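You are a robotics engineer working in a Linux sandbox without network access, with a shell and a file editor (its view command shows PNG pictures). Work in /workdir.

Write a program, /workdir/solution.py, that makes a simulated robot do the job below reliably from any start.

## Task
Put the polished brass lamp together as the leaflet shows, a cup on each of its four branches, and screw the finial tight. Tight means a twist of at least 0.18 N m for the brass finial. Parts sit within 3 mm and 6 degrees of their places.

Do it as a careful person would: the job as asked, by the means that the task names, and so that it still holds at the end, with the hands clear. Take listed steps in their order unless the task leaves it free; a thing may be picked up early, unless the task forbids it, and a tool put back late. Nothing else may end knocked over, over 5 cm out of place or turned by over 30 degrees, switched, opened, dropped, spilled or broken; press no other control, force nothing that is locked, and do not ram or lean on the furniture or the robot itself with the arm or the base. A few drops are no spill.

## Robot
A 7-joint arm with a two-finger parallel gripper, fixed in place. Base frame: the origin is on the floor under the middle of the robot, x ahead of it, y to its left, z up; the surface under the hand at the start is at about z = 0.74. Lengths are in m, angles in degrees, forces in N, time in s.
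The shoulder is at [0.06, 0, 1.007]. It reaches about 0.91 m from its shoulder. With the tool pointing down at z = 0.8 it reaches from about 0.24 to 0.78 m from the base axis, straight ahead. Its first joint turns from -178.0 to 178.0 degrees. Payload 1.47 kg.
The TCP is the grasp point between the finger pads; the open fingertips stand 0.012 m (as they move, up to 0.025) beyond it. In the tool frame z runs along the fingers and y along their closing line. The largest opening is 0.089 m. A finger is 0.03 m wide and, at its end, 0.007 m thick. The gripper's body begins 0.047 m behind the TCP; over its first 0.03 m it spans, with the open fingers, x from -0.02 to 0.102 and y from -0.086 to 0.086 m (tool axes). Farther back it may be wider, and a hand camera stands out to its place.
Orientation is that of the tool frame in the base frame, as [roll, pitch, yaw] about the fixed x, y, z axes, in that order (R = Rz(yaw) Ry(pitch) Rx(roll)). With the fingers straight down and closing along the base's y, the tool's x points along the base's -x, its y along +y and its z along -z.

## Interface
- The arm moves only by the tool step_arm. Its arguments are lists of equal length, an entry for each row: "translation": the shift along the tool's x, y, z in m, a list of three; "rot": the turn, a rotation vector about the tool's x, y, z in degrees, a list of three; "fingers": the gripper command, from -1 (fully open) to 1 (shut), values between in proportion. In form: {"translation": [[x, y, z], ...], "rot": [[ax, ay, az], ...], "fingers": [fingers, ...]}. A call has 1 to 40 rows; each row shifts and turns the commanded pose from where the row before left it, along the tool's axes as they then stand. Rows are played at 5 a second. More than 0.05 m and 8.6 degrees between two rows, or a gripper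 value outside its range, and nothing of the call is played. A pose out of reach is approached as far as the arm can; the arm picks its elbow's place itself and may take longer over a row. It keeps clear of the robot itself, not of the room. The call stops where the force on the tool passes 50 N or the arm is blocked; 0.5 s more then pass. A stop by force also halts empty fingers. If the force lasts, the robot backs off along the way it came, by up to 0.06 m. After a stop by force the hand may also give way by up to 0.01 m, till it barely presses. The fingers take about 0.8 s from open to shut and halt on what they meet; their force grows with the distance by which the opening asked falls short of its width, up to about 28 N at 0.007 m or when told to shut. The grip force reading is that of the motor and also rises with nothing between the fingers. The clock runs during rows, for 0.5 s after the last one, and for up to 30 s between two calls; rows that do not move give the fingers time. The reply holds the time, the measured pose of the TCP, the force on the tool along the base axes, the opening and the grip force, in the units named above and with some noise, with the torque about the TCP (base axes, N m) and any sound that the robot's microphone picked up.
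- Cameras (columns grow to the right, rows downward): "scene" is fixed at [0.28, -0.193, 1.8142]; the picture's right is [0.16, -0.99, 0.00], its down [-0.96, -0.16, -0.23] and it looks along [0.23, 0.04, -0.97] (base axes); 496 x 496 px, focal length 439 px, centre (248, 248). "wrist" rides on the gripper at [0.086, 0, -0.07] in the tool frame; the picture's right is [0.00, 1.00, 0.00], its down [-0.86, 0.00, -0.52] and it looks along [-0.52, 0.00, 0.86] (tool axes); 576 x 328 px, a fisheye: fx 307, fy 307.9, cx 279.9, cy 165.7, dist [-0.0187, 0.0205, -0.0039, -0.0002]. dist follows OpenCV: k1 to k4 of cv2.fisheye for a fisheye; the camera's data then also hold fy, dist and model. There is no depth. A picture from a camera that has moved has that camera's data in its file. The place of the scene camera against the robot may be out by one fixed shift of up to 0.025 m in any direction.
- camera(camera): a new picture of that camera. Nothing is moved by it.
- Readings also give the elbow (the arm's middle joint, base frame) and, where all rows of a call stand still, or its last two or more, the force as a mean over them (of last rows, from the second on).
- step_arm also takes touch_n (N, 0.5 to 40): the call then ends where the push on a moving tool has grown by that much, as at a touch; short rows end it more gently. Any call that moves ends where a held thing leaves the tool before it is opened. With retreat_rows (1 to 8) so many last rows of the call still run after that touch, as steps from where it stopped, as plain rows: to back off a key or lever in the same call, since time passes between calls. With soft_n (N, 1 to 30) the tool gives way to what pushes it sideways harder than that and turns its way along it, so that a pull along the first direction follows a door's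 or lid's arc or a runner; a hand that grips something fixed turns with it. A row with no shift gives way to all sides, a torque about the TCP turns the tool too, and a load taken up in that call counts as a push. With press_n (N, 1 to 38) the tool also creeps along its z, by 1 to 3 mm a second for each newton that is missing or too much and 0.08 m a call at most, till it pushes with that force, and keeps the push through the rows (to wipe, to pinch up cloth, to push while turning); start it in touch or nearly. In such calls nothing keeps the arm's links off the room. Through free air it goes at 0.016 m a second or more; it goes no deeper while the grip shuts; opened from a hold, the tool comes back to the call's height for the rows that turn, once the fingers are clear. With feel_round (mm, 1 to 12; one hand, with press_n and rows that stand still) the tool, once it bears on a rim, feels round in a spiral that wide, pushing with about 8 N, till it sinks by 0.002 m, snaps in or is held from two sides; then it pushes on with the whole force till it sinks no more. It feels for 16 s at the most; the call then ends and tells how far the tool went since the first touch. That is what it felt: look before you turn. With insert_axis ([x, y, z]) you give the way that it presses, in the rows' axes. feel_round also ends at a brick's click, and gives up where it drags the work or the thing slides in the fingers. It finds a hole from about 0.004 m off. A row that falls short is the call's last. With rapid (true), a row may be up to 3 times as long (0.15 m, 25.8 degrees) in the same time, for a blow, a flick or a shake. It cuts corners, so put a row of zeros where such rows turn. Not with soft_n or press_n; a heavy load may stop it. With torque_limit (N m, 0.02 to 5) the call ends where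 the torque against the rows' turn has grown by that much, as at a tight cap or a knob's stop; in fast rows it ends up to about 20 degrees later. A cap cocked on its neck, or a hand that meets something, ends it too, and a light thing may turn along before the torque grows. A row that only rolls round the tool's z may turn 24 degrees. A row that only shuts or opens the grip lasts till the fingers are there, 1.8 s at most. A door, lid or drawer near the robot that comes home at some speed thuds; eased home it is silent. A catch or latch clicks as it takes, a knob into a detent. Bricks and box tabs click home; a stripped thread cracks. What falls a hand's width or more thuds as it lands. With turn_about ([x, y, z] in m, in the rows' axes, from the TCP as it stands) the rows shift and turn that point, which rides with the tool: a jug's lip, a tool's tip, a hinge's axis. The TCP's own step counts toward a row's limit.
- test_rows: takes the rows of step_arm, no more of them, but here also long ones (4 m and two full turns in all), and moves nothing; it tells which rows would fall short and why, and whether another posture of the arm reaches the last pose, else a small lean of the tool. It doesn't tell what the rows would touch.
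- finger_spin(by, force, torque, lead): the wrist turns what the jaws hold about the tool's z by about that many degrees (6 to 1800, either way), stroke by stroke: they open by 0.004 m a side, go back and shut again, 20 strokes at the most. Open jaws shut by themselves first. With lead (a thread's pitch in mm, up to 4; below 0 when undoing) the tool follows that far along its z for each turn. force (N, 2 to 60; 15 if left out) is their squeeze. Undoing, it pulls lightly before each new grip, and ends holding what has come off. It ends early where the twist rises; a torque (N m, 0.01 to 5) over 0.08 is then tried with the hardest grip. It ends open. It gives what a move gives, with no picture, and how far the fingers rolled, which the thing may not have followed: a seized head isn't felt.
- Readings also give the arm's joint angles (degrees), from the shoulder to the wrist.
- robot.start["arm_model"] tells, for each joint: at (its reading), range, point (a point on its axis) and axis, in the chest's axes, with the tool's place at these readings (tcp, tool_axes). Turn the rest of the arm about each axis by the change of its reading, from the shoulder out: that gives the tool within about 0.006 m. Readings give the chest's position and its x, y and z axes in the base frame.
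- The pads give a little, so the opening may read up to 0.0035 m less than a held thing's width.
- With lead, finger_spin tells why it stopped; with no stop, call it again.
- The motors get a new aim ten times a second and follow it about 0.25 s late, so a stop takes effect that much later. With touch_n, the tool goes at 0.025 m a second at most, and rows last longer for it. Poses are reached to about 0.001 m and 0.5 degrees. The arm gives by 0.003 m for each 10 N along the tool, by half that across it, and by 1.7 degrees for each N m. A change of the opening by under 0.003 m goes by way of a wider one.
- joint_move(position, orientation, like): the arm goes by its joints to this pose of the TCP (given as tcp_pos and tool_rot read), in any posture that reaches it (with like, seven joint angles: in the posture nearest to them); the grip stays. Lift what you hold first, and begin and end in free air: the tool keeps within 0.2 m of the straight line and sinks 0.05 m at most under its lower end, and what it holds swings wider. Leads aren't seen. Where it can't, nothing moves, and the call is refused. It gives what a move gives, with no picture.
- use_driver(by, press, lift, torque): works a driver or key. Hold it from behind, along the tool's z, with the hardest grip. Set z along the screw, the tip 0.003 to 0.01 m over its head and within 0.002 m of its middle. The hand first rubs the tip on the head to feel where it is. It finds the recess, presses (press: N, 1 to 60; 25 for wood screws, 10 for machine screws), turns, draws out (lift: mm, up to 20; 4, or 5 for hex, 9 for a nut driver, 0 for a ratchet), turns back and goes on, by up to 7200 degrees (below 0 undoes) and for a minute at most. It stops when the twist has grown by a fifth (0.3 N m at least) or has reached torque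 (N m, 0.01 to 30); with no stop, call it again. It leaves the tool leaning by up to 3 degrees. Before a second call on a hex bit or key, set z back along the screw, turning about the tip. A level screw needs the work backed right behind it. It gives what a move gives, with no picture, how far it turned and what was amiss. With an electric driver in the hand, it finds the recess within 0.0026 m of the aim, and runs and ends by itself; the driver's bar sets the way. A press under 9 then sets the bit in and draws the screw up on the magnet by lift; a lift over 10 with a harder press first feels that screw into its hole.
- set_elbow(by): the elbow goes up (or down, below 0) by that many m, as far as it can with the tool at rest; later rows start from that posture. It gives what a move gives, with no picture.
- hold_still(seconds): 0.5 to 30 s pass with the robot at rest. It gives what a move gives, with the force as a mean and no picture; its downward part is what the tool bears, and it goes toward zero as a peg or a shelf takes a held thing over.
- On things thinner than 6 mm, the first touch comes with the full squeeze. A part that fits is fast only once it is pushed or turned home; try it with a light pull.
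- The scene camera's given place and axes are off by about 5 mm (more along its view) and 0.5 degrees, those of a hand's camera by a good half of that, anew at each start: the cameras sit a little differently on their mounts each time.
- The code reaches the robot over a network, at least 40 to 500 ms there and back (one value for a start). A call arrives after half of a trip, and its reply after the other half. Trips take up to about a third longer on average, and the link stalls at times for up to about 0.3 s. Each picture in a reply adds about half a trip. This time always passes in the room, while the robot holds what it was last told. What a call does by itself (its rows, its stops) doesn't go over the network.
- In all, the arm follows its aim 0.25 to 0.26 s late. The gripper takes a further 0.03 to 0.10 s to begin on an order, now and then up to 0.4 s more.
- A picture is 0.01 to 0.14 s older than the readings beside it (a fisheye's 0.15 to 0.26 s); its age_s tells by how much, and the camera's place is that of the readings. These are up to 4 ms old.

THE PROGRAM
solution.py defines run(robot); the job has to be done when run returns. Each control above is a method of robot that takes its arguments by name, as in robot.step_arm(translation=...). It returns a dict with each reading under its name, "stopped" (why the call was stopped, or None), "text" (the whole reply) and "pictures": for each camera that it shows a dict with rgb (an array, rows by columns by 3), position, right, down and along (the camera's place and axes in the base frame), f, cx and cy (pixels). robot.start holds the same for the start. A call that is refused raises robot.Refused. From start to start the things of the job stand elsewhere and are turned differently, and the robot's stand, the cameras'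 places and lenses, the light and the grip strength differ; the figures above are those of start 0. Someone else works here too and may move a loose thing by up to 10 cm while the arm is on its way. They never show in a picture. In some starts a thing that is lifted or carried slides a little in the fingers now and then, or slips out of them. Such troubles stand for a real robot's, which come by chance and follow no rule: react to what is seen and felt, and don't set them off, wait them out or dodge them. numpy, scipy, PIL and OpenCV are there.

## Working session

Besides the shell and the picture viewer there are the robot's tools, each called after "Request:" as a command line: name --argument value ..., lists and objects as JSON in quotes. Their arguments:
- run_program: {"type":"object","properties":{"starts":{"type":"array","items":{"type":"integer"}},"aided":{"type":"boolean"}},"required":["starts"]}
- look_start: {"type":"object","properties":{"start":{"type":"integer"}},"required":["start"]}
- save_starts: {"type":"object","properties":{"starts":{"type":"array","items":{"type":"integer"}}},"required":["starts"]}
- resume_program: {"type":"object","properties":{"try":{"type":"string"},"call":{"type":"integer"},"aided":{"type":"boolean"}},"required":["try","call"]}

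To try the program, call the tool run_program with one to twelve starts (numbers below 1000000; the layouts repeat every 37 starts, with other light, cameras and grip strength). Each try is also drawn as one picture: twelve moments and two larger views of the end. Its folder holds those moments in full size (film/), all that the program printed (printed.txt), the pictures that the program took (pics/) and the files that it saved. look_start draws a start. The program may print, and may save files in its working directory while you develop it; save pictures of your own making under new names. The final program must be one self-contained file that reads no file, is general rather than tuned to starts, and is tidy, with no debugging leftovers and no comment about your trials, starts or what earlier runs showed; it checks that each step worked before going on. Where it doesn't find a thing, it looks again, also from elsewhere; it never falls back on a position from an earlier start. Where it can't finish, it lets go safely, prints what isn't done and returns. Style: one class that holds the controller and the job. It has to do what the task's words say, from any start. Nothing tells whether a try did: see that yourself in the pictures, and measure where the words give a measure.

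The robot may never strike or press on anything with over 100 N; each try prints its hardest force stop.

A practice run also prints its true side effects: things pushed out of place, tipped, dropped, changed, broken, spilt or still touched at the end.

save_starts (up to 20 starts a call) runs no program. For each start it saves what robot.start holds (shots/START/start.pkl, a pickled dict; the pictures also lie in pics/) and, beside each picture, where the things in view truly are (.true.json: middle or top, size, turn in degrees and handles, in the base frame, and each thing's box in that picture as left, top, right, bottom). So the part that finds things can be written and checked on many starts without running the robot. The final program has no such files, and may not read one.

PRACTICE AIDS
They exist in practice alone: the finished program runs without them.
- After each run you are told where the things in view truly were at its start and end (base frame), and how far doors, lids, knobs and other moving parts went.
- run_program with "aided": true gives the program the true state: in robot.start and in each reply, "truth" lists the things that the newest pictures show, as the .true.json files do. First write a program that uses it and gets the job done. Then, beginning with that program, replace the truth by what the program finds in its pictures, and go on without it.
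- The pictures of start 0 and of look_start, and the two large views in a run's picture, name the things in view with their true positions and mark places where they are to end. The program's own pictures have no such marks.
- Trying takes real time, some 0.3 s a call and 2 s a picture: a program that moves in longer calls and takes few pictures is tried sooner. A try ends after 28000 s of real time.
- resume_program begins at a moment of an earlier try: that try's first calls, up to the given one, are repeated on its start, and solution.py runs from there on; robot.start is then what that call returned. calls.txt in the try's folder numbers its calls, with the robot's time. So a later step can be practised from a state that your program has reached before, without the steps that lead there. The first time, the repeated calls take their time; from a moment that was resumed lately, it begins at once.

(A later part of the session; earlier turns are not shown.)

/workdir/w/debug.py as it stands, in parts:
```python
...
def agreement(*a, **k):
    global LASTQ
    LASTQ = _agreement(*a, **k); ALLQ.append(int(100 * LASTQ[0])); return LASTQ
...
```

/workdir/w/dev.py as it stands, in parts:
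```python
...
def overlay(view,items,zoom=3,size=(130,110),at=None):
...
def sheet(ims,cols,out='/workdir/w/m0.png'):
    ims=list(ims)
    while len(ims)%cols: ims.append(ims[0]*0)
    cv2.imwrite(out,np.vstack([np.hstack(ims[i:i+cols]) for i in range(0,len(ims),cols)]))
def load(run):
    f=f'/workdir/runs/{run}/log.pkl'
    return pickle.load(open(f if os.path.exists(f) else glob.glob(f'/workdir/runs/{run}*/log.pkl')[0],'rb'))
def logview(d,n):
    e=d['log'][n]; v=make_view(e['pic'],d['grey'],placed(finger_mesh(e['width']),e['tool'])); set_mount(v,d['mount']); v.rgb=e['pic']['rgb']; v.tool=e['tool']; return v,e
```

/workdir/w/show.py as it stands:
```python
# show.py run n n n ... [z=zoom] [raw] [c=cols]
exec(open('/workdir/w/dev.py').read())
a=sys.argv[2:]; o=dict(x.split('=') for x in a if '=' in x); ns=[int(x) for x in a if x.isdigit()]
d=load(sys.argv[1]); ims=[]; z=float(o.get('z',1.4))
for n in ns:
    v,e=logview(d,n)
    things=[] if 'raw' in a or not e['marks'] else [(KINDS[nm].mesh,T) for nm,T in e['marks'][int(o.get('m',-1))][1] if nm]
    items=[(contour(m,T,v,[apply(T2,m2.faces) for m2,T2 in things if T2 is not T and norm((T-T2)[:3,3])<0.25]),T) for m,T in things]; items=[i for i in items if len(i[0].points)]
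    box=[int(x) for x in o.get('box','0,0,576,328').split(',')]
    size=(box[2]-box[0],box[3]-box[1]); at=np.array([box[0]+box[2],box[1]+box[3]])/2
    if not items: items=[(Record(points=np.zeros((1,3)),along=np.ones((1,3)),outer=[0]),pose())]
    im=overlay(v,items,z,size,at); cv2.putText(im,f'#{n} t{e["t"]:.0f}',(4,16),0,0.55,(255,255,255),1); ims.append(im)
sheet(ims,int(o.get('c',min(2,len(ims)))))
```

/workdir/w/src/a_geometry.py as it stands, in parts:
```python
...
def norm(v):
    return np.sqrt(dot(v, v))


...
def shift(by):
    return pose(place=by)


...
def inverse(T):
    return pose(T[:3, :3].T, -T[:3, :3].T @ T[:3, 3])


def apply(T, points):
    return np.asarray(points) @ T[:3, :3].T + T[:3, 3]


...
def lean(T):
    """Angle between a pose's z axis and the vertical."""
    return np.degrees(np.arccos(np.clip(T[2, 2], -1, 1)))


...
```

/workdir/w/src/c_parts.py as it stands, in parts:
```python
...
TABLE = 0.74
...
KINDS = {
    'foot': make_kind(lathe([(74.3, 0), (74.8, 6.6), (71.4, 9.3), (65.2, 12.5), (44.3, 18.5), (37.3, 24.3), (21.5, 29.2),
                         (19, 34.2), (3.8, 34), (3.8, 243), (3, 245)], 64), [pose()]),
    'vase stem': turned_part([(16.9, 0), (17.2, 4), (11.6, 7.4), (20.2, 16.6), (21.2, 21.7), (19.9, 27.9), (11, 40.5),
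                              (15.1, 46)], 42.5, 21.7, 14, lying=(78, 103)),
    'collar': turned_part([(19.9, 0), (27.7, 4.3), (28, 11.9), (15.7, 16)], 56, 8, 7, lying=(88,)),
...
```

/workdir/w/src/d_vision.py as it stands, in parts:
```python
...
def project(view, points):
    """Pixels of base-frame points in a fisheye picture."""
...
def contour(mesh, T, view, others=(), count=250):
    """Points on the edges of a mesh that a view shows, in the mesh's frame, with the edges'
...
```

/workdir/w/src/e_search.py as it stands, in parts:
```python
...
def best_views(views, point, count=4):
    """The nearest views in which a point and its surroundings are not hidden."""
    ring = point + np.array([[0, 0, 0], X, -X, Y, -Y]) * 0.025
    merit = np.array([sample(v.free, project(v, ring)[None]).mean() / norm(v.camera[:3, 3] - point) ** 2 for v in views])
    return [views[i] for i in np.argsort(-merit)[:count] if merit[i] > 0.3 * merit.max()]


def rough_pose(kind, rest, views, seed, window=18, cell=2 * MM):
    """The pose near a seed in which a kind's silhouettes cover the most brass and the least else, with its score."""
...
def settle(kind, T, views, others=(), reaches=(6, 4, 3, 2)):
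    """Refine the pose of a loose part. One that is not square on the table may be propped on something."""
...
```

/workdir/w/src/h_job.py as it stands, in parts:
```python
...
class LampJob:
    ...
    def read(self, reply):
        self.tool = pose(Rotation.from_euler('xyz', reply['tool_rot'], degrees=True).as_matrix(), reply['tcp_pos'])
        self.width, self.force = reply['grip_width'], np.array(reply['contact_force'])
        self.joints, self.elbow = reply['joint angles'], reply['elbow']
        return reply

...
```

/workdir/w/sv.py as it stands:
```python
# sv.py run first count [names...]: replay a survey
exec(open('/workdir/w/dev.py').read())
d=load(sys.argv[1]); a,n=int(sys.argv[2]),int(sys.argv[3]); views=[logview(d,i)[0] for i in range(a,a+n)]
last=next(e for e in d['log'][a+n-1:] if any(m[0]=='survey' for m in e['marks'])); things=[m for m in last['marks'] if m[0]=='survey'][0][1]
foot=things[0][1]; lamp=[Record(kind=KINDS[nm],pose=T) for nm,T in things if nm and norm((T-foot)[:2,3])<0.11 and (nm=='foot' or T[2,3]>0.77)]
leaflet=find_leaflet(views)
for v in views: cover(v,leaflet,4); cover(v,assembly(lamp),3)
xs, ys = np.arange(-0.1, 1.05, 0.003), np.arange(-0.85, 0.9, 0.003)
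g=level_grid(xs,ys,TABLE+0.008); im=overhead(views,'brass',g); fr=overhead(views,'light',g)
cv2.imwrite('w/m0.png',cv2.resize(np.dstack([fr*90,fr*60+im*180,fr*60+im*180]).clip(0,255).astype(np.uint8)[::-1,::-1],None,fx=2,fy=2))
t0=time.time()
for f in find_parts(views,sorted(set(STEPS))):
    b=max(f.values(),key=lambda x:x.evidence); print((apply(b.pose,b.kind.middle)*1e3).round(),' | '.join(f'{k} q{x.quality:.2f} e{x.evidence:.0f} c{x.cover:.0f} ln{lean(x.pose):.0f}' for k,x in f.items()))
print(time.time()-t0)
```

```bash
cd /workdir; OMP_NUM_THREADS=1 python w/sv.py 019_start3 6 12; python w/show.py 019_start3 173 219 z=1.4
```

```text
[434. 263. 753.] large dish q0.59 e721 c2876 ln0
[374. -12. 750.] small dish q0.64 e509 c906 ln0 | branch ring q0.28 e34 c654 ln180
[592. 297. 750.] branch ring q0.54 e341 c641 ln0 | collar q0.47 e138 c625 ln0 | cup q0.21 e4 c458 ln0
[486. 443. 748.] collar q0.67 e243 c399 ln0 | branch ring q0.31 e107 c342 ln0
[ 398. -122.  748.] branch q0.52 e316 c345 ln91
[ 330. -143.  755.] cup q0.49 e174 c305 ln0 | beaded stem q0.25 e23 c261 ln0 | finial q0.21 e2 c250 ln0 | vase stem q0.25 e19 c232 ln78
[ 372. -268.  755.] cup q0.64 e257 c384 ln0 | vase stem q0.39 e115 c365 ln0 | finial q0.27 e30 c292 ln180 | beaded stem q0.28 e43 c288 ln0
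[653.  15. 755.] cup q0.58 e213 c401 ln0 | vase stem q0.34 e75 c352 ln0 | beaded stem q0.30 e47 c304 ln0 | finial q0.33 e41 c289 ln0
[ 421. -343.  755.] cup q0.69 e289 c397 ln0 | vase stem q0.46 e153 c368 ln0 | beaded stem q0.28 e45 c280 ln0
[322. 101. 763.] vase stem q0.60 e221 c431 ln0 | cup q0.20 e2 c364 ln0
[ 576. -334.  764.] branch q0.48 e240 c191 ln4
[ 652. -287.  764.] branch q0.45 e211 c198 ln4
[556. 125. 770.] finial q0.58 e112 c144 ln0 | beaded stem q0.34 e77 c138 ln0
[400. 466. 755.] slim stem q0.33 e37 c43 ln180
[619. 143. 755.] slim stem q0.72 e181 c152 ln0
[ 541. -205.  782.] branch q0.52 e298 c164 ln2
25.748881340026855
```

View /workdir/w/m0.png

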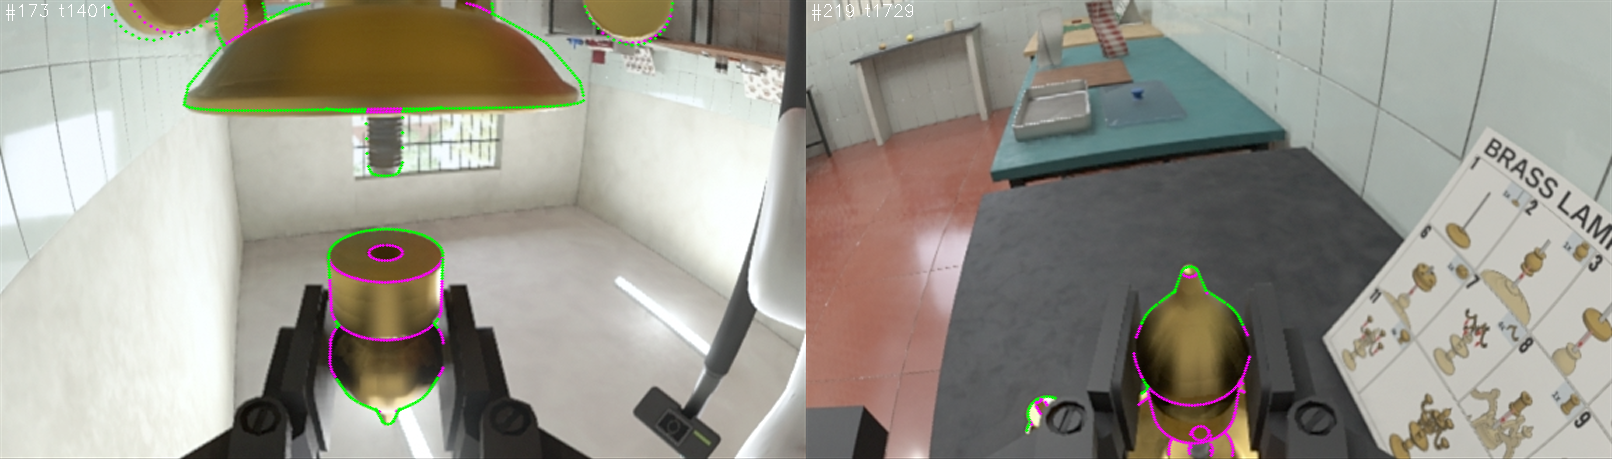

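```bash
cd /workdir; cat > w/t2.py <<'E'
exec(open('/workdir/w/dev.py').read())
d=load('019_start3'); views=[logview(d,i)[0] for i in range(6,18)]
seed=np.array([0.399,0.467,0.758]); close=best_views(views,seed,4); k=KINDS['beaded stem']; T=shift([0.399,0.467,TABLE]); ims=[]
for v in close:
    c=project(v,seed); l=contour(k.mesh,T,v); a=overlay(v,[(l,T)],4,(70,70),c); rgb=v.rgb; v.rgb=np.dstack([v.brass*255]*3).astype(np.uint8); b=overlay(v,[(l,T)],4,(70,70),c); v.rgb=rgb; ims.append(np.vstack([a,b]))
    x,y=c.astype(int); print(v.rgb[y-4:y+5:4,x-4:x+5:4].reshape(-1,3).tolist())
sheet(ims,4); print(d['grey'])
for n in ('beaded stem','slim stem','finial'):
    for r in KINDS[n].rests:
        s,T=rough_pose(KINDS[n],r,close[:3],seed); T=settle(KINDS[n],T,close[:3]); print(n,round(lean(r)),round(s),agreement(KINDS[n].mesh,T,close[:3]))
E
OMP_NUM_THREADS=1 python w/t2.py
```

```text
[[170, 144, 83], [158, 134, 72], [138, 115, 60], [173, 148, 81], [82, 64, 23], [71, 55, 18], [159, 137, 79], [171, 145, 80], [162, 137, 75]]
[[240, 247, 249], [236, 240, 236], [98, 73, 25], [104, 85, 42], [242, 248, 250], [91, 70, 34], [227, 228, 214], [243, 247, 249], [89, 69, 25]]
[[255, 255, 255], [230, 227, 213], [110, 84, 28], [141, 128, 102], [254, 255, 254], [111, 89, 45], [138, 129, 113], [255, 255, 255], [104, 80, 33]]
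[[106, 91, 48], [121, 103, 57], [93, 79, 36], [222, 213, 145], [131, 109, 51], [101, 82, 40], [216, 209, 145], [136, 116, 55], [109, 88, 43]]
[52. 53. 53.]
beaded stem 0 3 (np.float64(0.4068930003279209), np.float64(480.0))
beaded stem 90 -15 (np.float64(0.18419683325909755), np.float64(288.0))
beaded stem 180 5 (np.float64(0.4000820454003409), np.float64(492.0))
slim stem 0 43 (np.float64(0.2906811586621936), np.float64(304.0))
slim stem 90 54 (np.float64(0.2736775937105217), np.float64(244.0))
slim stem 180 42 (np.float64(0.3379817111953578), np.float64(352.0))
finial 0 3 (np.float64(0.28175380671969674), np.float64(294.0))
finial 86 -65 (np.float64(0.14226772002982965), np.float64(314.0))
finial 180 -56 (np.float64(0.19106494419542516), np.float64(438.0))
```

View /workdir/w/m0.png

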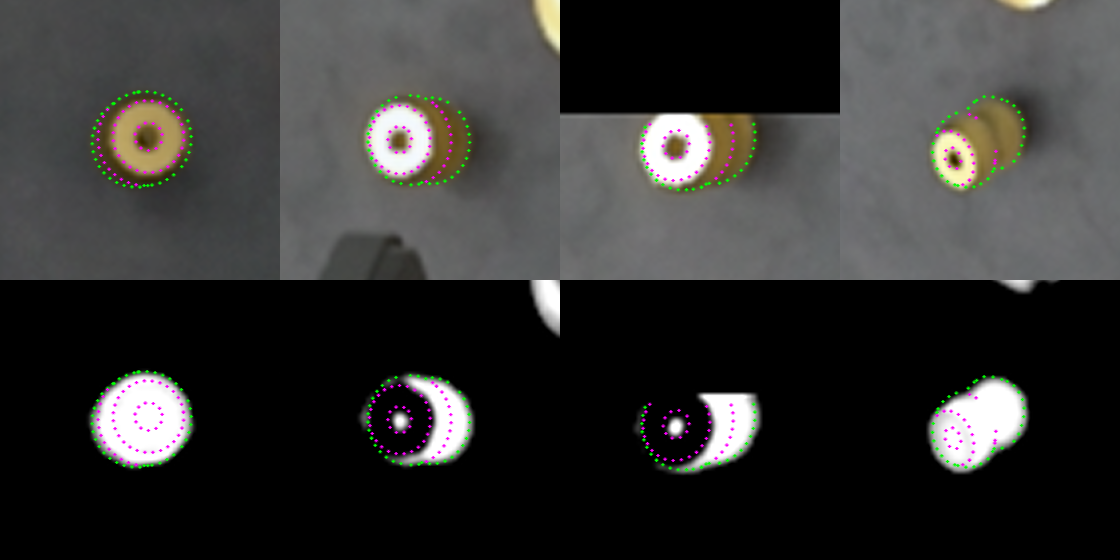

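```bash
cd /workdir; sed -n '/ 7[0-9][0-9]\.[0-9] PICK/,/859.8/p' runs/019_start13/printed.txt | grep -v "seated\|find_crown\|track branch+0" | sed 's/  */ /g; s/the force on the tool//' | cut -c1-175 | head -64; cat w/ins.py
```

```text
== 702.5 PICK branch [ 407.3 -179.4 774. ] ln17.3 hd85 grip 7 pitch -7 cost 1.96 [-23.08 0.38 -0.21 -8.8 -5.16 -71.25]
 732.9 #83 sight branch [ 408.9 -177.9 772.4] ln17.6 hd87 q[53] | true lamp branch d[-1.2 0.4 -2.3] tilt 19 
 735.8 play 3 touch_n=5.0 [ 409.1 -146.9 801.4] F [ 0.6 -0.2 0.1] T [-0.01, -0.02, -0.02] w 0.0181 
 735.8 #84 sight branch [ 408.6 -178.1 774.1] ln18.3 hd87 q[42] | true lamp branch d[-1.5 0.2 -1.1] tilt 19 
 739.9 play 1 touch_n=5.0 [ 407.5 -147.5 798.3] F [ 0.1 0.1 -0.4] T [-0.02, 0.01, 0.0] w 0.0181 
 745.0 #85 find_in_hand [-0.6 0.6 12.9] pitch -8.3 roll 0.3 w0.0067 q29>44 | true lamp branch d[-0.2 0.2 -1.5] tilt 18 
 745.0 PLACE lamp [470.6 -15.2 921.1] ln0.1 hd-130 None cost 0.28 [-4.5 0.4 0.01 -6.92 4.64 54.78]
 756.0 #86 find_in_hand [-0.3 0.2 12.7] pitch -18.4 roll 0.3 w0.0067 q26>44 | true lamp branch d[ 1. 1. -3.5] tilt 2 
 756.0 #86 track foot+8 [482.4 -1.7 740. ] ln0.0 hd0 q0.51 len2848 | true lamp foot d[-0.6 -0.7 0.5] tilt 0 
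 756.0 #86 track branch ring+3 [482.8 -1.5 901.1] ln0.2 hd50 q0.51 len2262 | true branch ring d[-0.2 -1.5 1.1] tilt 0 
 764.1 play 4 touch_n=3.0 [458.3 -30.8 974.1] F [ 0.7 0.5 -0.9] T [0.0, 0.02, -0.02] w 0.0067 
 764.1 #87 find_in_hand [-0.3 0.1 12.8] pitch -18.4 roll 0.5 w0.0067 q38>38 | true lamp branch d[ 1. 1.2 -3.8] tilt 11 
 764.1 #87 track foot+8 [482.7 -1.4 740. ] ln0.0 hd0 q0.46 len3630 | true lamp foot d[-0.3 -0.4 0.5] tilt 0 
 764.1 #87 track branch ring+3 [483.1 -1.2 901.1] ln0.2 hd50 q0.49 len3092 | true branch ring d[ 0.1 -1.2 1.1] tilt 0 
 772.7 play 4 touch_n=3.0 [458.6 -30.2 973.6] F [1.1 0.6 0.9] T [0.03, -0.02, -0.01] w 0.0067 row 3:  changed 
 783.8 play 3 press_n=4.0 feel_round=3.0 [462.4 -27.3 967.2] F [0.3 1.2 0. ] T [0.1, -0.04, 0.01] w 0.0067 row 3: it sank and bears again, or is
 784.8 play 1 touch_n=4.9 [462.2 -27.2 966.7] F [-1.1 0.7 -1. ] T [0.09, 0.01, 0.05] w 0.0067 row 1:  changed 
 785.8 play 1 touch_n=4.9 [462.6 -27.4 966.3] F [-0.8 0.7 0.5] T [0.08, -0.01, 0.07] w 0.0075 row 1:  changed 
 785.8 #87 lower above 14.1 F [-0.8 0.7 0.5] 
 785.8 #87 engage False depth 4.0 
 787.4 #88 find_in_hand [-0.2 0.4 12.8] pitch -18.4 roll 0.5 w0.0075 q33>43 | true lamp branch d[ 0.9 0.8 -3.8] tilt 10 
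 787.4 #88 track foot+8 [483.1 -1.9 740. ] ln0.0 hd0 q0.27 len2608 | true lamp foot d[ 0.1 -0.9 0.5] tilt 0 
 787.4 #88 track branch ring+3 [483. -2.7 901.1] ln0.2 hd51 q0.50 len2273 | true branch ring d[ 0. -0.7 1.1] tilt 0 
 795.0 play 4 touch_n=3.0 [459.4 -31.6 974.1] F [-0.1 -0.6 -1.3] T [0.02, -0.02, -0.02] w 0.0071 
 795.0 #89 find_in_hand [-0.2 0.2 12.9] pitch -18.4 roll 0.7 w0.0071 q34>39 | true lamp branch d[ 0.7 1. -4. ] tilt 11 
 795.0 #89 track foot+8 [482.8 -2. 740. ] ln0.0 hd0 q0.44 len3640 | true lamp foot d[-0.2 -1. 0.5] tilt 0 
 795.0 #89 track branch ring+3 [482.8 -2.8 901.1] ln0.2 hd51 q0.46 len3111 | true branch ring d[-0.2 -0.8 1.1] tilt 0 
 804.3 play 4 touch_n=3.0 [458.4 -32.4 973.4] F [-0.1 0. 0.6] T [0.02, -0.03, 0.02] w 0.0071 row 3:  changed 
 821.5 play 3 press_n=4.0 feel_round=3.0 [456.6 -31.5 973.5] F [-0.7 -2.4 3.2] T [-0.05, -0.05, -0.04] w 0.0071 
 821.5 #89 engage False depth -3.0 
 823.1 #90 find_in_hand [-0.2 0.5 12.8] pitch -18.4 roll 0.7 w0.0071 q35>42 | true lamp branch d[ 0.9 1.4 -3.4] tilt 11 
 823.1 #90 track foot+8 [483. -2.2 740. ] ln0.0 hd0 q0.43 len2512 | true lamp foot d[-0. -1.2 0.5] tilt 0 
 823.1 #90 track branch ring+3 [482.9 -3. 901.1] ln0.2 hd52 q0.49 len2165 | true branch ring d[-0.1 -0.9 1.1] tilt 0 
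 830.4 play 4 touch_n=3.0 [458.1 -33.4 974. ] F [-0.2 -0.2 -0.7] T [0.03, 0.0, 0.01] w 0.0071 
 830.4 #91 find_in_hand [-0.3 0.4 12.7] pitch -18.4 roll 0.7 w0.0071 q32>38 | true lamp branch d[ 1. 0.7 -3.9] tilt 11 
 830.4 #91 track foot+8 [483. -2.2 740. ] ln0.0 hd0 q0.45 len3708 | true lamp foot d[ 0. -1.2 0.5] tilt 0 
 830.4 #91 track branch ring+3 [483. -3.1 901.1] ln0.2 hd52 q0.45 len3195 | true branch ring d[-0. -1. 1.1] tilt 0 
 839.4 play 4 touch_n=3.0 [458.6 -32.5 973.3] F [-1.2 -0.4 0.3] T [0.05, -0.03, -0.02] w 0.0071 row 2:  changed 
 856.6 play 3 press_n=4.0 feel_round=3.0 [460.3 -34.1 973.3] F [0.9 0.7 3.2] T [0.1, -0.05, -0.01] w 0.0071 
 856.6 #91 engage False depth -3.0 
Trouble: the branch does not go on
 859.8 PLACE table [476.7 221.2 759.4] ln4.2 hd-150 None cost 0.18 [27.94 0.45 -0.19 -1.37 14.14 2.36]
exec(open('/workdir/w/dev.py').read())
import re
for run in sys.argv[1:]:
  for dirn in sorted(glob.glob(f'runs/{run}*')):
    d=pickle.load(open(dirn+'/log.pkl','rb')); lines=open(dirn+'/printed.txt').read().split('\n')
    for i,l in enumerate(lines):
        m=re.search(r'#(\d+) engage (\w+) depth ([-\d.]+)',l)
        if not m: continue
        e=d['log'][int(m[1])]; marks=[x for x in e['marks'] if x[0]=='track']
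        if not marks or not e['truth']: continue
        things=marks[-1][1]; nm,T=things[-1]
        if nm!='branch': continue
        ring=[T_ for n_,T_ in things if n_=='branch ring'][0]; k=KINDS['branch']
        tb=min((t for t in e['truth'] if t['name']=='lamp branch'),key=lambda t:norm(t['centre']-apply(T,k.middle))); tr=[t for t in e['truth'] if t['name']=='branch ring']
        R=turn(Z,heading(T[:,0]))[:3,:3]
        eb=(apply(T,k.middle)-tb['centre'])@R*1e3; ey=wrap(heading(T[:,0])-tb['yaw'])
        er=(ring[:3,3]+[0,0,0.01]-tr[0]['centre'])@R*1e3 if tr else np.zeros(3)*np.nan; ery=(heading(ring[:,0])-tr[0]['yaw']+45)%90-45 if tr else np.nan
        feel='feel_round' in lines[i-1]; touch='changed' in lines[i-1-feel]
        low=next((x for x in lines[i:i+14] if 'lower above' in x),''); ho=inverse(e['tool'])@T
        print(dirn[-10:],m[1].rjust(3),f"w{e['width']*1e3:.0f} x{ho[0,0]:+.0f} p{np.degrees(np.arctan2(ho[0,2],-ho[2,2])):+4.0f} br{eb.round(1)} y{ey:+.1f} lean{lean(T):.0f}/{tb['tilt']} ring{er[:2].round(1)} y{ery:+.1f}",'FEEL' if feel else 'touch' if touch else '    ',m[3],low[low.find('above'):][:11])
```

```bash
cd /workdir; cat > w/t3.py <<'E'
exec(open('/workdir/w/dev.py').read())
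d=load('019_start13'); m=KINDS['branch'].mesh; ims=[[],[],[]]
def held(n): 
    e=d['log'][n]; return inverse(e['tool'])@[x for x in e['marks'] if x[0]=='find_in_hand'][0][1][-1][1]
v,e=logview(d,84); H0=inverse(d['log'][85]['tool'])@[x for x in d['log'][85]['marks']][0][1][-1][1]
for n in (85,86,87):
    v,e=logview(d,n)
    for row,H in zip(ims,(None,held(85),held(86))):
        T=e['tool']@(held(85) if H is None else H); l=contour(m,T,v)
        if H is None: l=Record(points=np.zeros((1,3))+9,along=np.ones((1,3)),outer=[0])
        row.append(overlay(v,[(l,T)],2.2,(150,250),np.array([281,150])))
sheet([r[i] for i in range(3) for r in ims][:6],6)
E
OMP_NUM_THREADS=1 python w/t3.py
```

```text
(no output)
```

View /workdir/w/m0.png

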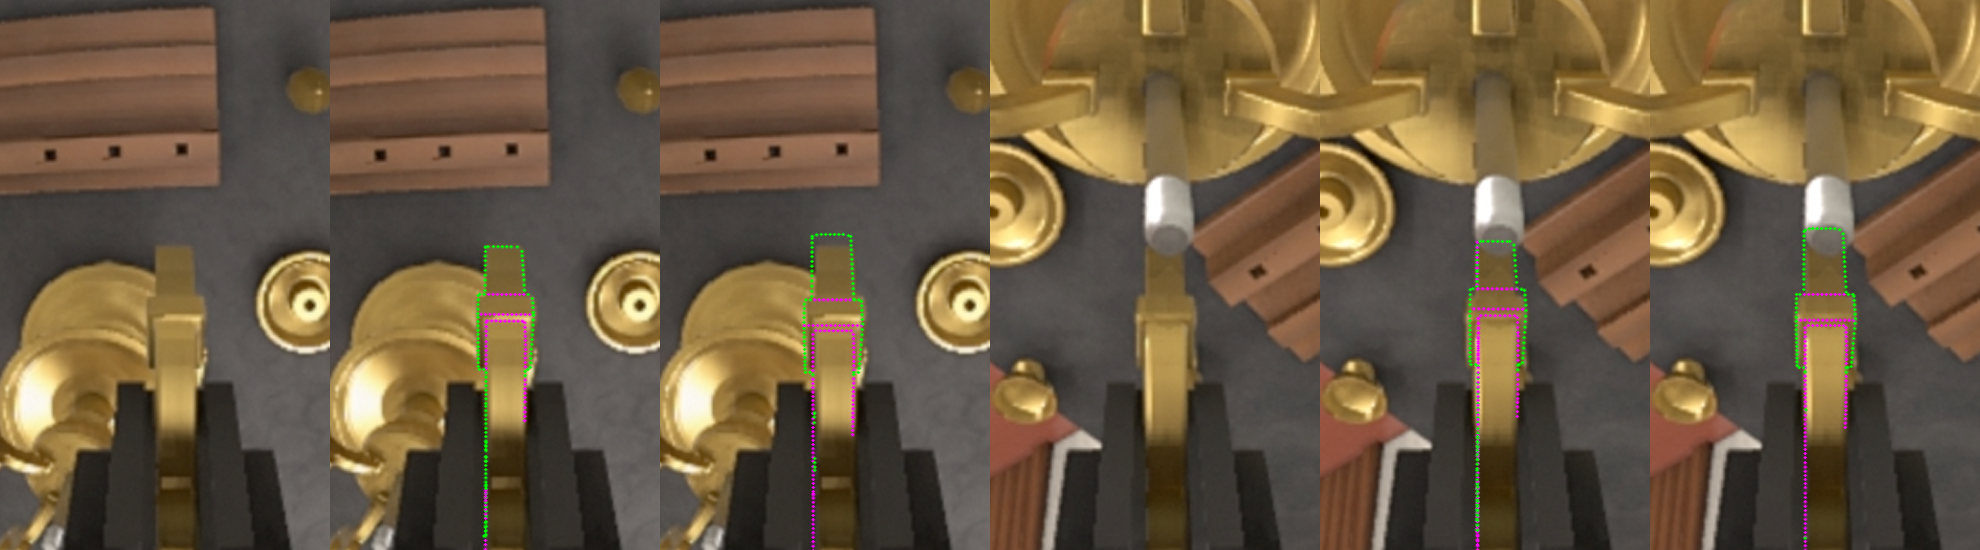

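```bash
cd /workdir; cat > w/slides.py <<'E'
exec(open('/workdir/w/dev.py').read())
NAMES={'lamp foot':'foot','vase stem':'vase stem','brass collar':'collar','large oil dish':'large dish','beaded stem':'beaded stem','branch ring':'branch ring','lamp branch':'branch','slim stem':'slim stem','small oil dish':'small dish','oil cup':'cup','brass finial':'finial'}
out=[]; tot=0
for dirn in sorted(glob.glob('runs/01[789]*')):
    d=pickle.load(open(dirn+'/log.pkl','rb')); prev=None
    for e in d['log']:
        fh=[m for m in e['marks'] if m[0]=='find_in_hand']
        if not fh or not e['truth']: prev=None; continue
        nm,T=fh[0][1][-1]; k=KINDS[nm]; c=apply(T,k.middle)
        ts=[t for t in e['truth'] if NAMES.get(t['name'])==nm and norm(t['centre']-c)<0.03]
        if not ts: continue
        t=min(ts,key=lambda t:norm(t['centre']-c)); I=inverse(e['tool']); tc=apply(I,t['centre'])*1e3; mc=apply(I,c)*1e3
        err=mc-tc; el=lean(T)-t['tilt']; tot+=1
        real=tc-prev[0] if prev else np.zeros(3); mine=mc-prev[1] if prev else np.zeros(3)
        if norm(real)>2.4 or norm(err)>3.2 or abs(el)>4: print(dirn[5:],e['n'],nm,f"w{e['width']*1e3:.0f}",'real',real.round(1),'mine',mine.round(1),'err',err.round(1),f'lean {lean(T):.0f}/{t["tilt"]}','' if prev else 'first')
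        prev=(tc,mc)
print(tot)
E
OMP_NUM_THREADS=1 python w/slides.py | cut -c1-150 | awk 'NR<=75'
```

```text
017_start19 61 branch ring w57 real [0.5 0.3 3. ] mine [-0.4  1.1  2.5] err [-0.7  0.5 -1.2] lean 0/0 
017_start19 67 branch w7 real [-0.2 -0.1  0.2] mine [ 0.2 -0.3 -1.1] err [-1.2  0.1 -0.3] lean 7/1 
017_start19 77 branch w7 real [-1.2 -1.   3.1] mine [-0.4 -0.1  3.6] err [-0.3  1.4  0.3] lean 10/10 
017_start29 62 branch w6 real [-1.   0.3 -0.4] mine [-0.7 -0.8 -1.3] err [-1.5 -0.1 -0.1] lean 9/1 
017_start29 69 branch w7 real [ 0.8 -0.4  0.7] mine [ 3.4  0.9 10.8] err [2.5 1.  8.8] lean 16/1 
017_start29 116 branch w20 real [0. 0. 0.] mine [0. 0. 0.] err [-1.3 -0.1  1.8] lean 81/86 first
017_start31 68 branch w7 real [-0.4 -0.6 -0.2] mine [ 1.6  1.2 -2.2] err [ 1.5  0.8 -1.6] lean 10/2 
017_start31 151 branch w7 real [-0.4 -0.  -1.5] mine [0.1 0.3 2.3] err [-0.7 -0.   3.6] lean 7/2 
017_start5 73 branch w7 real [-0.3 -0.2 -0. ] mine [ 2.6 -0.   3.7] err [2.6 0.3 3.6] lean 11/1 
017_start5 78 branch w7 real [0. 0. 0.] mine [0. 0. 0.] err [ 2.9 -0.1  2.9] lean 15/4 first
017_start5 115 small dish w24 real [0.4 1.8 1.5] mine [0.4 2.  1.2] err [-0.3  1.  -0.3] lean 1/1 
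018_start10 52 vase stem w40 real [-2.  -0.7 -2.5] mine [-1.4 -0.  -2.9] err [-0.1  0.2 -0.9] lean 0/0 
018_start10 108 branch w7 real [ 0.7  0.2 -1.2] mine [-0.  -0.2  0. ] err [-1.2  0.1  3.5] lean 0/3 
018_start10 149 branch w7 real [ 0.1  0.5 -1.2] mine [-0.   0.1 -0. ] err [-0.6 -0.4  3.5] lean 0/2 
018_start10 150 branch w7 real [ 0.4  0.  -0.1] mine [0.2 0.1 0. ] err [-0.8 -0.3  3.6] lean 0/2 
018_start10 151 branch w7 real [-0.5  0.   0.1] mine [-0.1 -0.3 -0. ] err [-0.4 -0.6  3.4] lean 1/2 
018_start10 173 branch w7 real [-1.9 -0.7  1.7] mine [-1.9 -0.7  1.5] err [ 0.5 -0.5  0.2] lean 6/4 
018_start2 69 branch w7 real [0. 0. 1.] mine [-1.2  0.3  5.4] err [-2.2  0.5  4.3] lean 2/1 
018_start2 70 branch w7 real [ 0.2 -0.3  0. ] mine [ 0.1  0.1 -0.1] err [-2.3  0.9  4.2] lean 0/2 
018_start2 71 branch w7 real [-0.5  0.6 -0.4] mine [0.1 0.4 0.1] err [-1.7  0.8  4.7] lean 0/2 
018_start2 72 branch w7 real [-0.   0.1  0.5] mine [ 0.  -0.2 -0.1] err [-1.6  0.5  4.1] lean 0/2 
018_start2 73 branch w7 real [ 0.8 -0.2  0. ] mine [ 0.2 -0.1  0.1] err [-2.2  0.7  4.1] lean 0/2 
018_start2 74 branch w7 real [-0.2 -0.4  0.3] mine [-0.2 -0.  -0.1] err [-2.1  1.1  3.8] lean 0/2 
018_start2 75 branch w7 real [ 0.2  0.  -0.1] mine [-0.1 -0.6 -0.1] err [-2.5  0.5  3.8] lean 4/6 
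018_start20 84 slim stem w23 real [0. 0. 0.] mine [0. 0. 0.] err [-2.5  0.4  2.5] lean 2/0 first
018_start27 113 branch w7 real [-0.3  0.2 -1.5] mine [ 0.3 -0.   0. ] err [-0.7 -0.3  3.1] lean 0/1 
018_start27 130 small dish w26 real [-1.   1.1  2.8] mine [-0.7  0.8  1.9] err [-0.3  0.   0.5] lean 0/0 
018_start3 65 branch ring w54 real [0.5 0.9 6.5] mine [-0.2 -0.3  6.3] err [-0.7 -0.3 -0.5] lean 0/0 
018_start3 99 slim stem w22 real [ 0.3 -0.6  1.6] mine [-2.9 -1.1  3.4] err [-3.8  0.2  1.8] lean 3/1 
018_start3 100 slim stem w22 real [ 0.6 -0.2 -0.9] mine [0.1 0.1 0.7] err [-4.3  0.4  3.3] lean 0/2 
018_start3 191 cup w43 real [-0.4  0.1  6.5] mine [ 0.4 -0.2  5.2] err [ 0.4 -0.  -1.6] lean 1/0 
018_start3 195 cup w43 real [-0.6 -0.   4.7] mine [-0.2  0.   3.4] err [ 0.8  0.4 -1.7] lean 0/1 
019_start10 32 collar w52 real [-0.2  1.1 -3. ] mine [-0.5  0.2 -3.1] err [ 1.2 -0.  -2. ] lean 0/1 
019_start10 146 cup w45 real [-1.2 -0.3 -1.9] mine [ 1.5  0.8 -2.9] err [ 2.4  0.4 -2.3] lean 5/4 
019_start10 147 cup w45 real [0.6 0.3 0.7] mine [-0.2 -0.1  0. ] err [ 1.7 -0.  -2.9] lean 3/3 
019_start10 348 cup w45 real [-2.  -1.5  0. ] mine [-1.  -0.5  0.1] err [ 1.3  0.9 -1.3] lean 1/0 
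019_start13 86 branch w7 real [ 0.4 -0.2  0.5] mine [ 2.8 -0.4  2.4] err [1.9 0.2 3.3] lean 10/2 
019_start13 87 branch w7 real [-0.7 -0.   0.2] mine [ 0.1 -0.1  0.1] err [2.7 0.  3.2] lean 0/11 
019_start13 88 branch w8 real [ 0.5  0.1 -0.1] mine [0.1 0.3 0. ] err [2.3 0.2 3.3] lean 1/10 
019_start13 89 branch w7 real [-0.1 -0.  -0. ] mine [ 0.1 -0.2  0.1] err [ 2.4 -0.   3.4] lean 1/11 
019_start13 90 branch w7 real [-0.3  0.3  0.6] mine [-0.1  0.3 -0.1] err [ 2.6 -0.1  2.7] lean 0/11 
019_start13 91 branch w7 real [ 0.2 -0.4 -0.7] mine [-0.1 -0.  -0.1] err [2.3 0.3 3.3] lean 0/11 
019_start13 92 branch w7 real [-0.3  0.5  0.2] mine [-4.7 -0.1  2.7] err [-2.  -0.4  5.8] lean 5/7 
019_start2 77 branch w7 real [ 0.3 -0.5 -0.6] mine [0.3 0.1 0.1] err [-1.9  1.5  2.7] lean 0/1 
019_start2 78 branch w7 real [-0.1  0.3  0.4] mine [-0.2  0.4 -0.1] err [-2.1  1.5  2.3] lean 0/1 
019_start2 106 small dish w24 real [ 0.6  0.5 -0.9] mine [-0.2  0.1  0.3] err [-2.8  0.9  1.4] lean 0/1 
019_start3 103 branch w21 real [ 0.8 -0.2  4.3] mine [-0.9  0.1  7.3] err [-2.6  0.6  2.6] lean 92/90 
019_start3 268 cup w43 real [0. 0. 0.] mine [0. 0. 0.] err [-2.5 -0.3  2.9] lean 2/0 first
019_start3 269 cup w43 real [-1.2 -0.6 -0.2] mine [-0.6  0.  -0.4] err [-1.9  0.4  2.6] lean 4/6 
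019_start33 37 large dish w23 real [ 0.5 -0.1  7.3] mine [ 0.1 -1.1  8.2] err [-0.5 -0.5  1.1] lean 1/0 
019_start33 121 branch w71 real [-2.4 -1.5  1.5] mine [-2.8 -0.8  2.1] err [ 0.7  0.9 -0.3] lean 5/7 
870
```

```bash
cd /workdir; for r in 13 33 2 3 10 1; do echo "-- $r"; grep -B4 -A2 "feel_round" runs/019_start$r/printed.txt | grep "play\|lower\|engage" | sed 's/  */ /g; s/the force on the tool//; s/T \[[^]]*\]//; s/touch_n/t/; s/press_n=4.0 //; s/it sank and bears again, or is/SANK/;s/changed//' | cut -c1-100 ; done | head -120
```

```text
-- 13
 471.9 play 4 t=3.0 [514.2 -29.4 970.8] F [-0.1 0.1 -0.5]  w 0.0066 row 4:   
 491.1 play 3 feel_round=3.0 [515.2 -28.5 953.8] F [-2.4 2.3 2.7]  w 0.0066 
 491.1 #60 engage True depth 19.7 
 665.1 play 4 t=3.0 [510.7 29.3 970.3] F [-1. -0.2 -0.3]  w 0.0068 row 4:   
 684.5 play 3 feel_round=3.0 [509. 29.4 953.7] F [-1. 2.3 3.7]  w 0.0068 
 684.5 #78 engage True depth 18.6 
 772.7 play 4 t=3.0 [458.6 -30.2 973.6] F [1.1 0.6 0.9]  w 0.0067 row 3:   
 783.8 play 3 feel_round=3.0 [462.4 -27.3 967.2] F [0.3 1.2 0. ]  w 0.0067 row 3: SANK
 784.8 play 1 t=4.9 [462.2 -27.2 966.7] F [-1.1 0.7 -1. ]  w 0.0067 row 1:   
 785.8 play 1 t=4.9 [462.6 -27.4 966.3] F [-0.8 0.7 0.5]  w 0.0075 row 1:   
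 804.3 play 4 t=3.0 [458.4 -32.4 973.4] F [-0.1 0. 0.6]  w 0.0071 row 3:   
 821.5 play 3 feel_round=3.0 [456.6 -31.5 973.5] F [-0.7 -2.4 3.2]  w 0.0071 
 821.5 #89 engage False depth -3.0 
 839.4 play 4 t=3.0 [458.6 -32.5 973.3] F [-1.2 -0.4 0.3]  w 0.0071 row 2:   
 856.6 play 3 feel_round=3.0 [460.3 -34.1 973.3] F [0.9 0.7 3.2]  w 0.0071 
 856.6 #91 engage False depth -3.0 
 1541.7 play 4 t=3.0 [402.5 58.4 963.2] F [ 1.9 -1.4 -1. ]  w 0.0437 row 4:   
 1560.1 play 3 feel_round=3.0 [405.5 60.2 957.7] F [-5.8 3.2 3. ]  w 0.0431 
 1560.1 #154 engage True depth 12.1 
-- 33
 625.5 play 4 t=3.0 [484. 1.4 971.7] F [-0.5 0.6 0.2]  w 0.0066 row 3:   
 644.9 play 3 feel_round=3.0 [481.2 3.9 953.5] F [-7. -3.7 6.3]  w 0.0066 
 644.9 #80 engage True depth 17.4 
-- 2
 337.6 play 4 t=3.0 [ 486.9 -227.4 1026.1] F [ 0.1 -0.8 -5.3]  w 0.0255 
 345.5 play 4 t=3.0 [ 486. -227.6 1020.4] F [ 0.9 1.4 -5.8]  w 0.0252 row 4:   
 358.5 play 3 feel_round=3.0 [ 487.6 -224.7 953.3] F [ 0. -0.7 -5.2]  w 0.0242 
 358.5 #42 engage True depth 68.9 
 358.5 #42 lower above 80.1 F [ 0. -0.7 -5.2] 
 699.0 play 4 t=3.0 [ 498.2 -267.9 971.3] F [0.4 0.5 0.3]  w 0.0069 row 4:   
 705.7 play 3 feel_round=3.0 [ 499. -265.2 953. ] F [ 0.8 -0.6 0.9]  w 0.0069 row 3: SANK
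 705.7 #78 engage True depth 21.8 
-- 3
 791.3 play 4 t=3.0 [575.2 -61.4 958.1] F [-0.4 0.7 0.6]  w 0.0711 row 4:   
 798.1 play 3 feel_round=3.0 [577.3 -59.2 939.9] F [-0.3 -0.3 0.5]  w 0.0711 row 3: SANK
 798.1 #108 engage True depth 18.7 
 994.4 play 4 t=3.0 [558. 31.9 972.5] F [-0.1 0.1 0.9]  w 0.0065 row 4:   
 1000.0 play 3 feel_round=3.0 [556.6 30. 954.2] F [-1.1 0.6 0.4]  w 0.0065 row 3: SANK
 1000.0 #126 engage True depth 20.6 
 1093.4 play 4 t=3.0 [502.5 -31.8 969.6] F [-1. -1.2 0.7]  w 0.0068 row 4:   
 1097.6 play 3 feel_round=3.0 [501.7 -32.3 953.5] F [ 0.4 -1.5 0.7]  w 0.0068 row 3: SANK
 1097.6 #135 engage True depth 20.0 
 1735.3 play 4 t=3.0 [ 528.3 -10.1 1019.6] F [ 0. 1.1 -2. ]  w 0.0316 
 1742.5 play 4 t=3.0 [ 527.8 -10.6 1014. ] F [-0.8 -0.8 -1.4]  w 0.0316 row 4:   
 1747.7 play 3 feel_round=3.0 [ 527.1 -10.4 1007.8] F [1.1 1.1 1.4]  w 0.0316 row 3: SANK
 1747.7 #220 engage True depth 7.2 
 1748.9 play 3 t=6.2 [ 527.1 -10.4 1007.8] F [ 0.5 -0.2 0.7]  w 0.0316 row 3:   
-- 10
 930.9 play 4 t=3.0 [473. 477.7 971.9] F [-0.2 0.9 0.4]  w 0.0068 row 4:   
 940.1 play 3 feel_round=3.0 [469.3 475.2 953.9] F [-0.8 -0.1 1.1]  w 0.0068 row 3: SANK
 940.1 #99 engage True depth 20.1 
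 1082.3 play 4 t=3.0 [431.4 519.3 971.2] F [-0.1 0. 0.4]  w 0.0068 row 3:   
 1088.6 play 3 feel_round=3.0 [428.8 518.6 953.1] F [-0.7 0.1 1.4]  w 0.0068 row 3: SANK
 1088.6 #112 engage True depth 16.7 
-- 1
 565.0 play 4 t=3.0 [516.7 -7.1 958. ] F [0.1 0.2 0.6]  w 0.0719 row 3:   
 582.2 play 3 feel_round=3.0 [514.8 -7.4 956.6] F [-0.5 -0.2 3.2]  w 0.0719 
 582.2 #73 engage False depth 0.7 
 597.6 play 4 t=3.0 [516.7 -7.7 957.8] F [-0.6 0.7 -0.6]  w 0.0719 row 3:   
 614.8 play 3 feel_round=3.0 [517.4 -8.2 954.4] F [-0.1 -0.3 1.4]  w 0.0719 
 614.8 #75 engage False depth 2.9 
 630.9 play 4 t=3.0 [517. -8.6 955.9] F [-0.4 0.2 -0.6]  w 0.0719 row 4:   
 650.2 play 3 feel_round=3.0 [519.9 -10.3 936.1] F [-0.1 -0.2 0.1]  w 0.0716 row 3: SANK
 650.2 #77 engage True depth 19.6 
 849.6 play 4 t=3.0 [478.4 -97.8 971.3] F [0.5 0.3 1. ]  w 0.0068 row 3:   
 857.0 play 3 feel_round=3.0 [476.8 -95.4 953.5] F [ 0.1 -0.1 -0.4]  w 0.0068 row 3: SANK
 857.0 #95 engage True depth 18.2 
```

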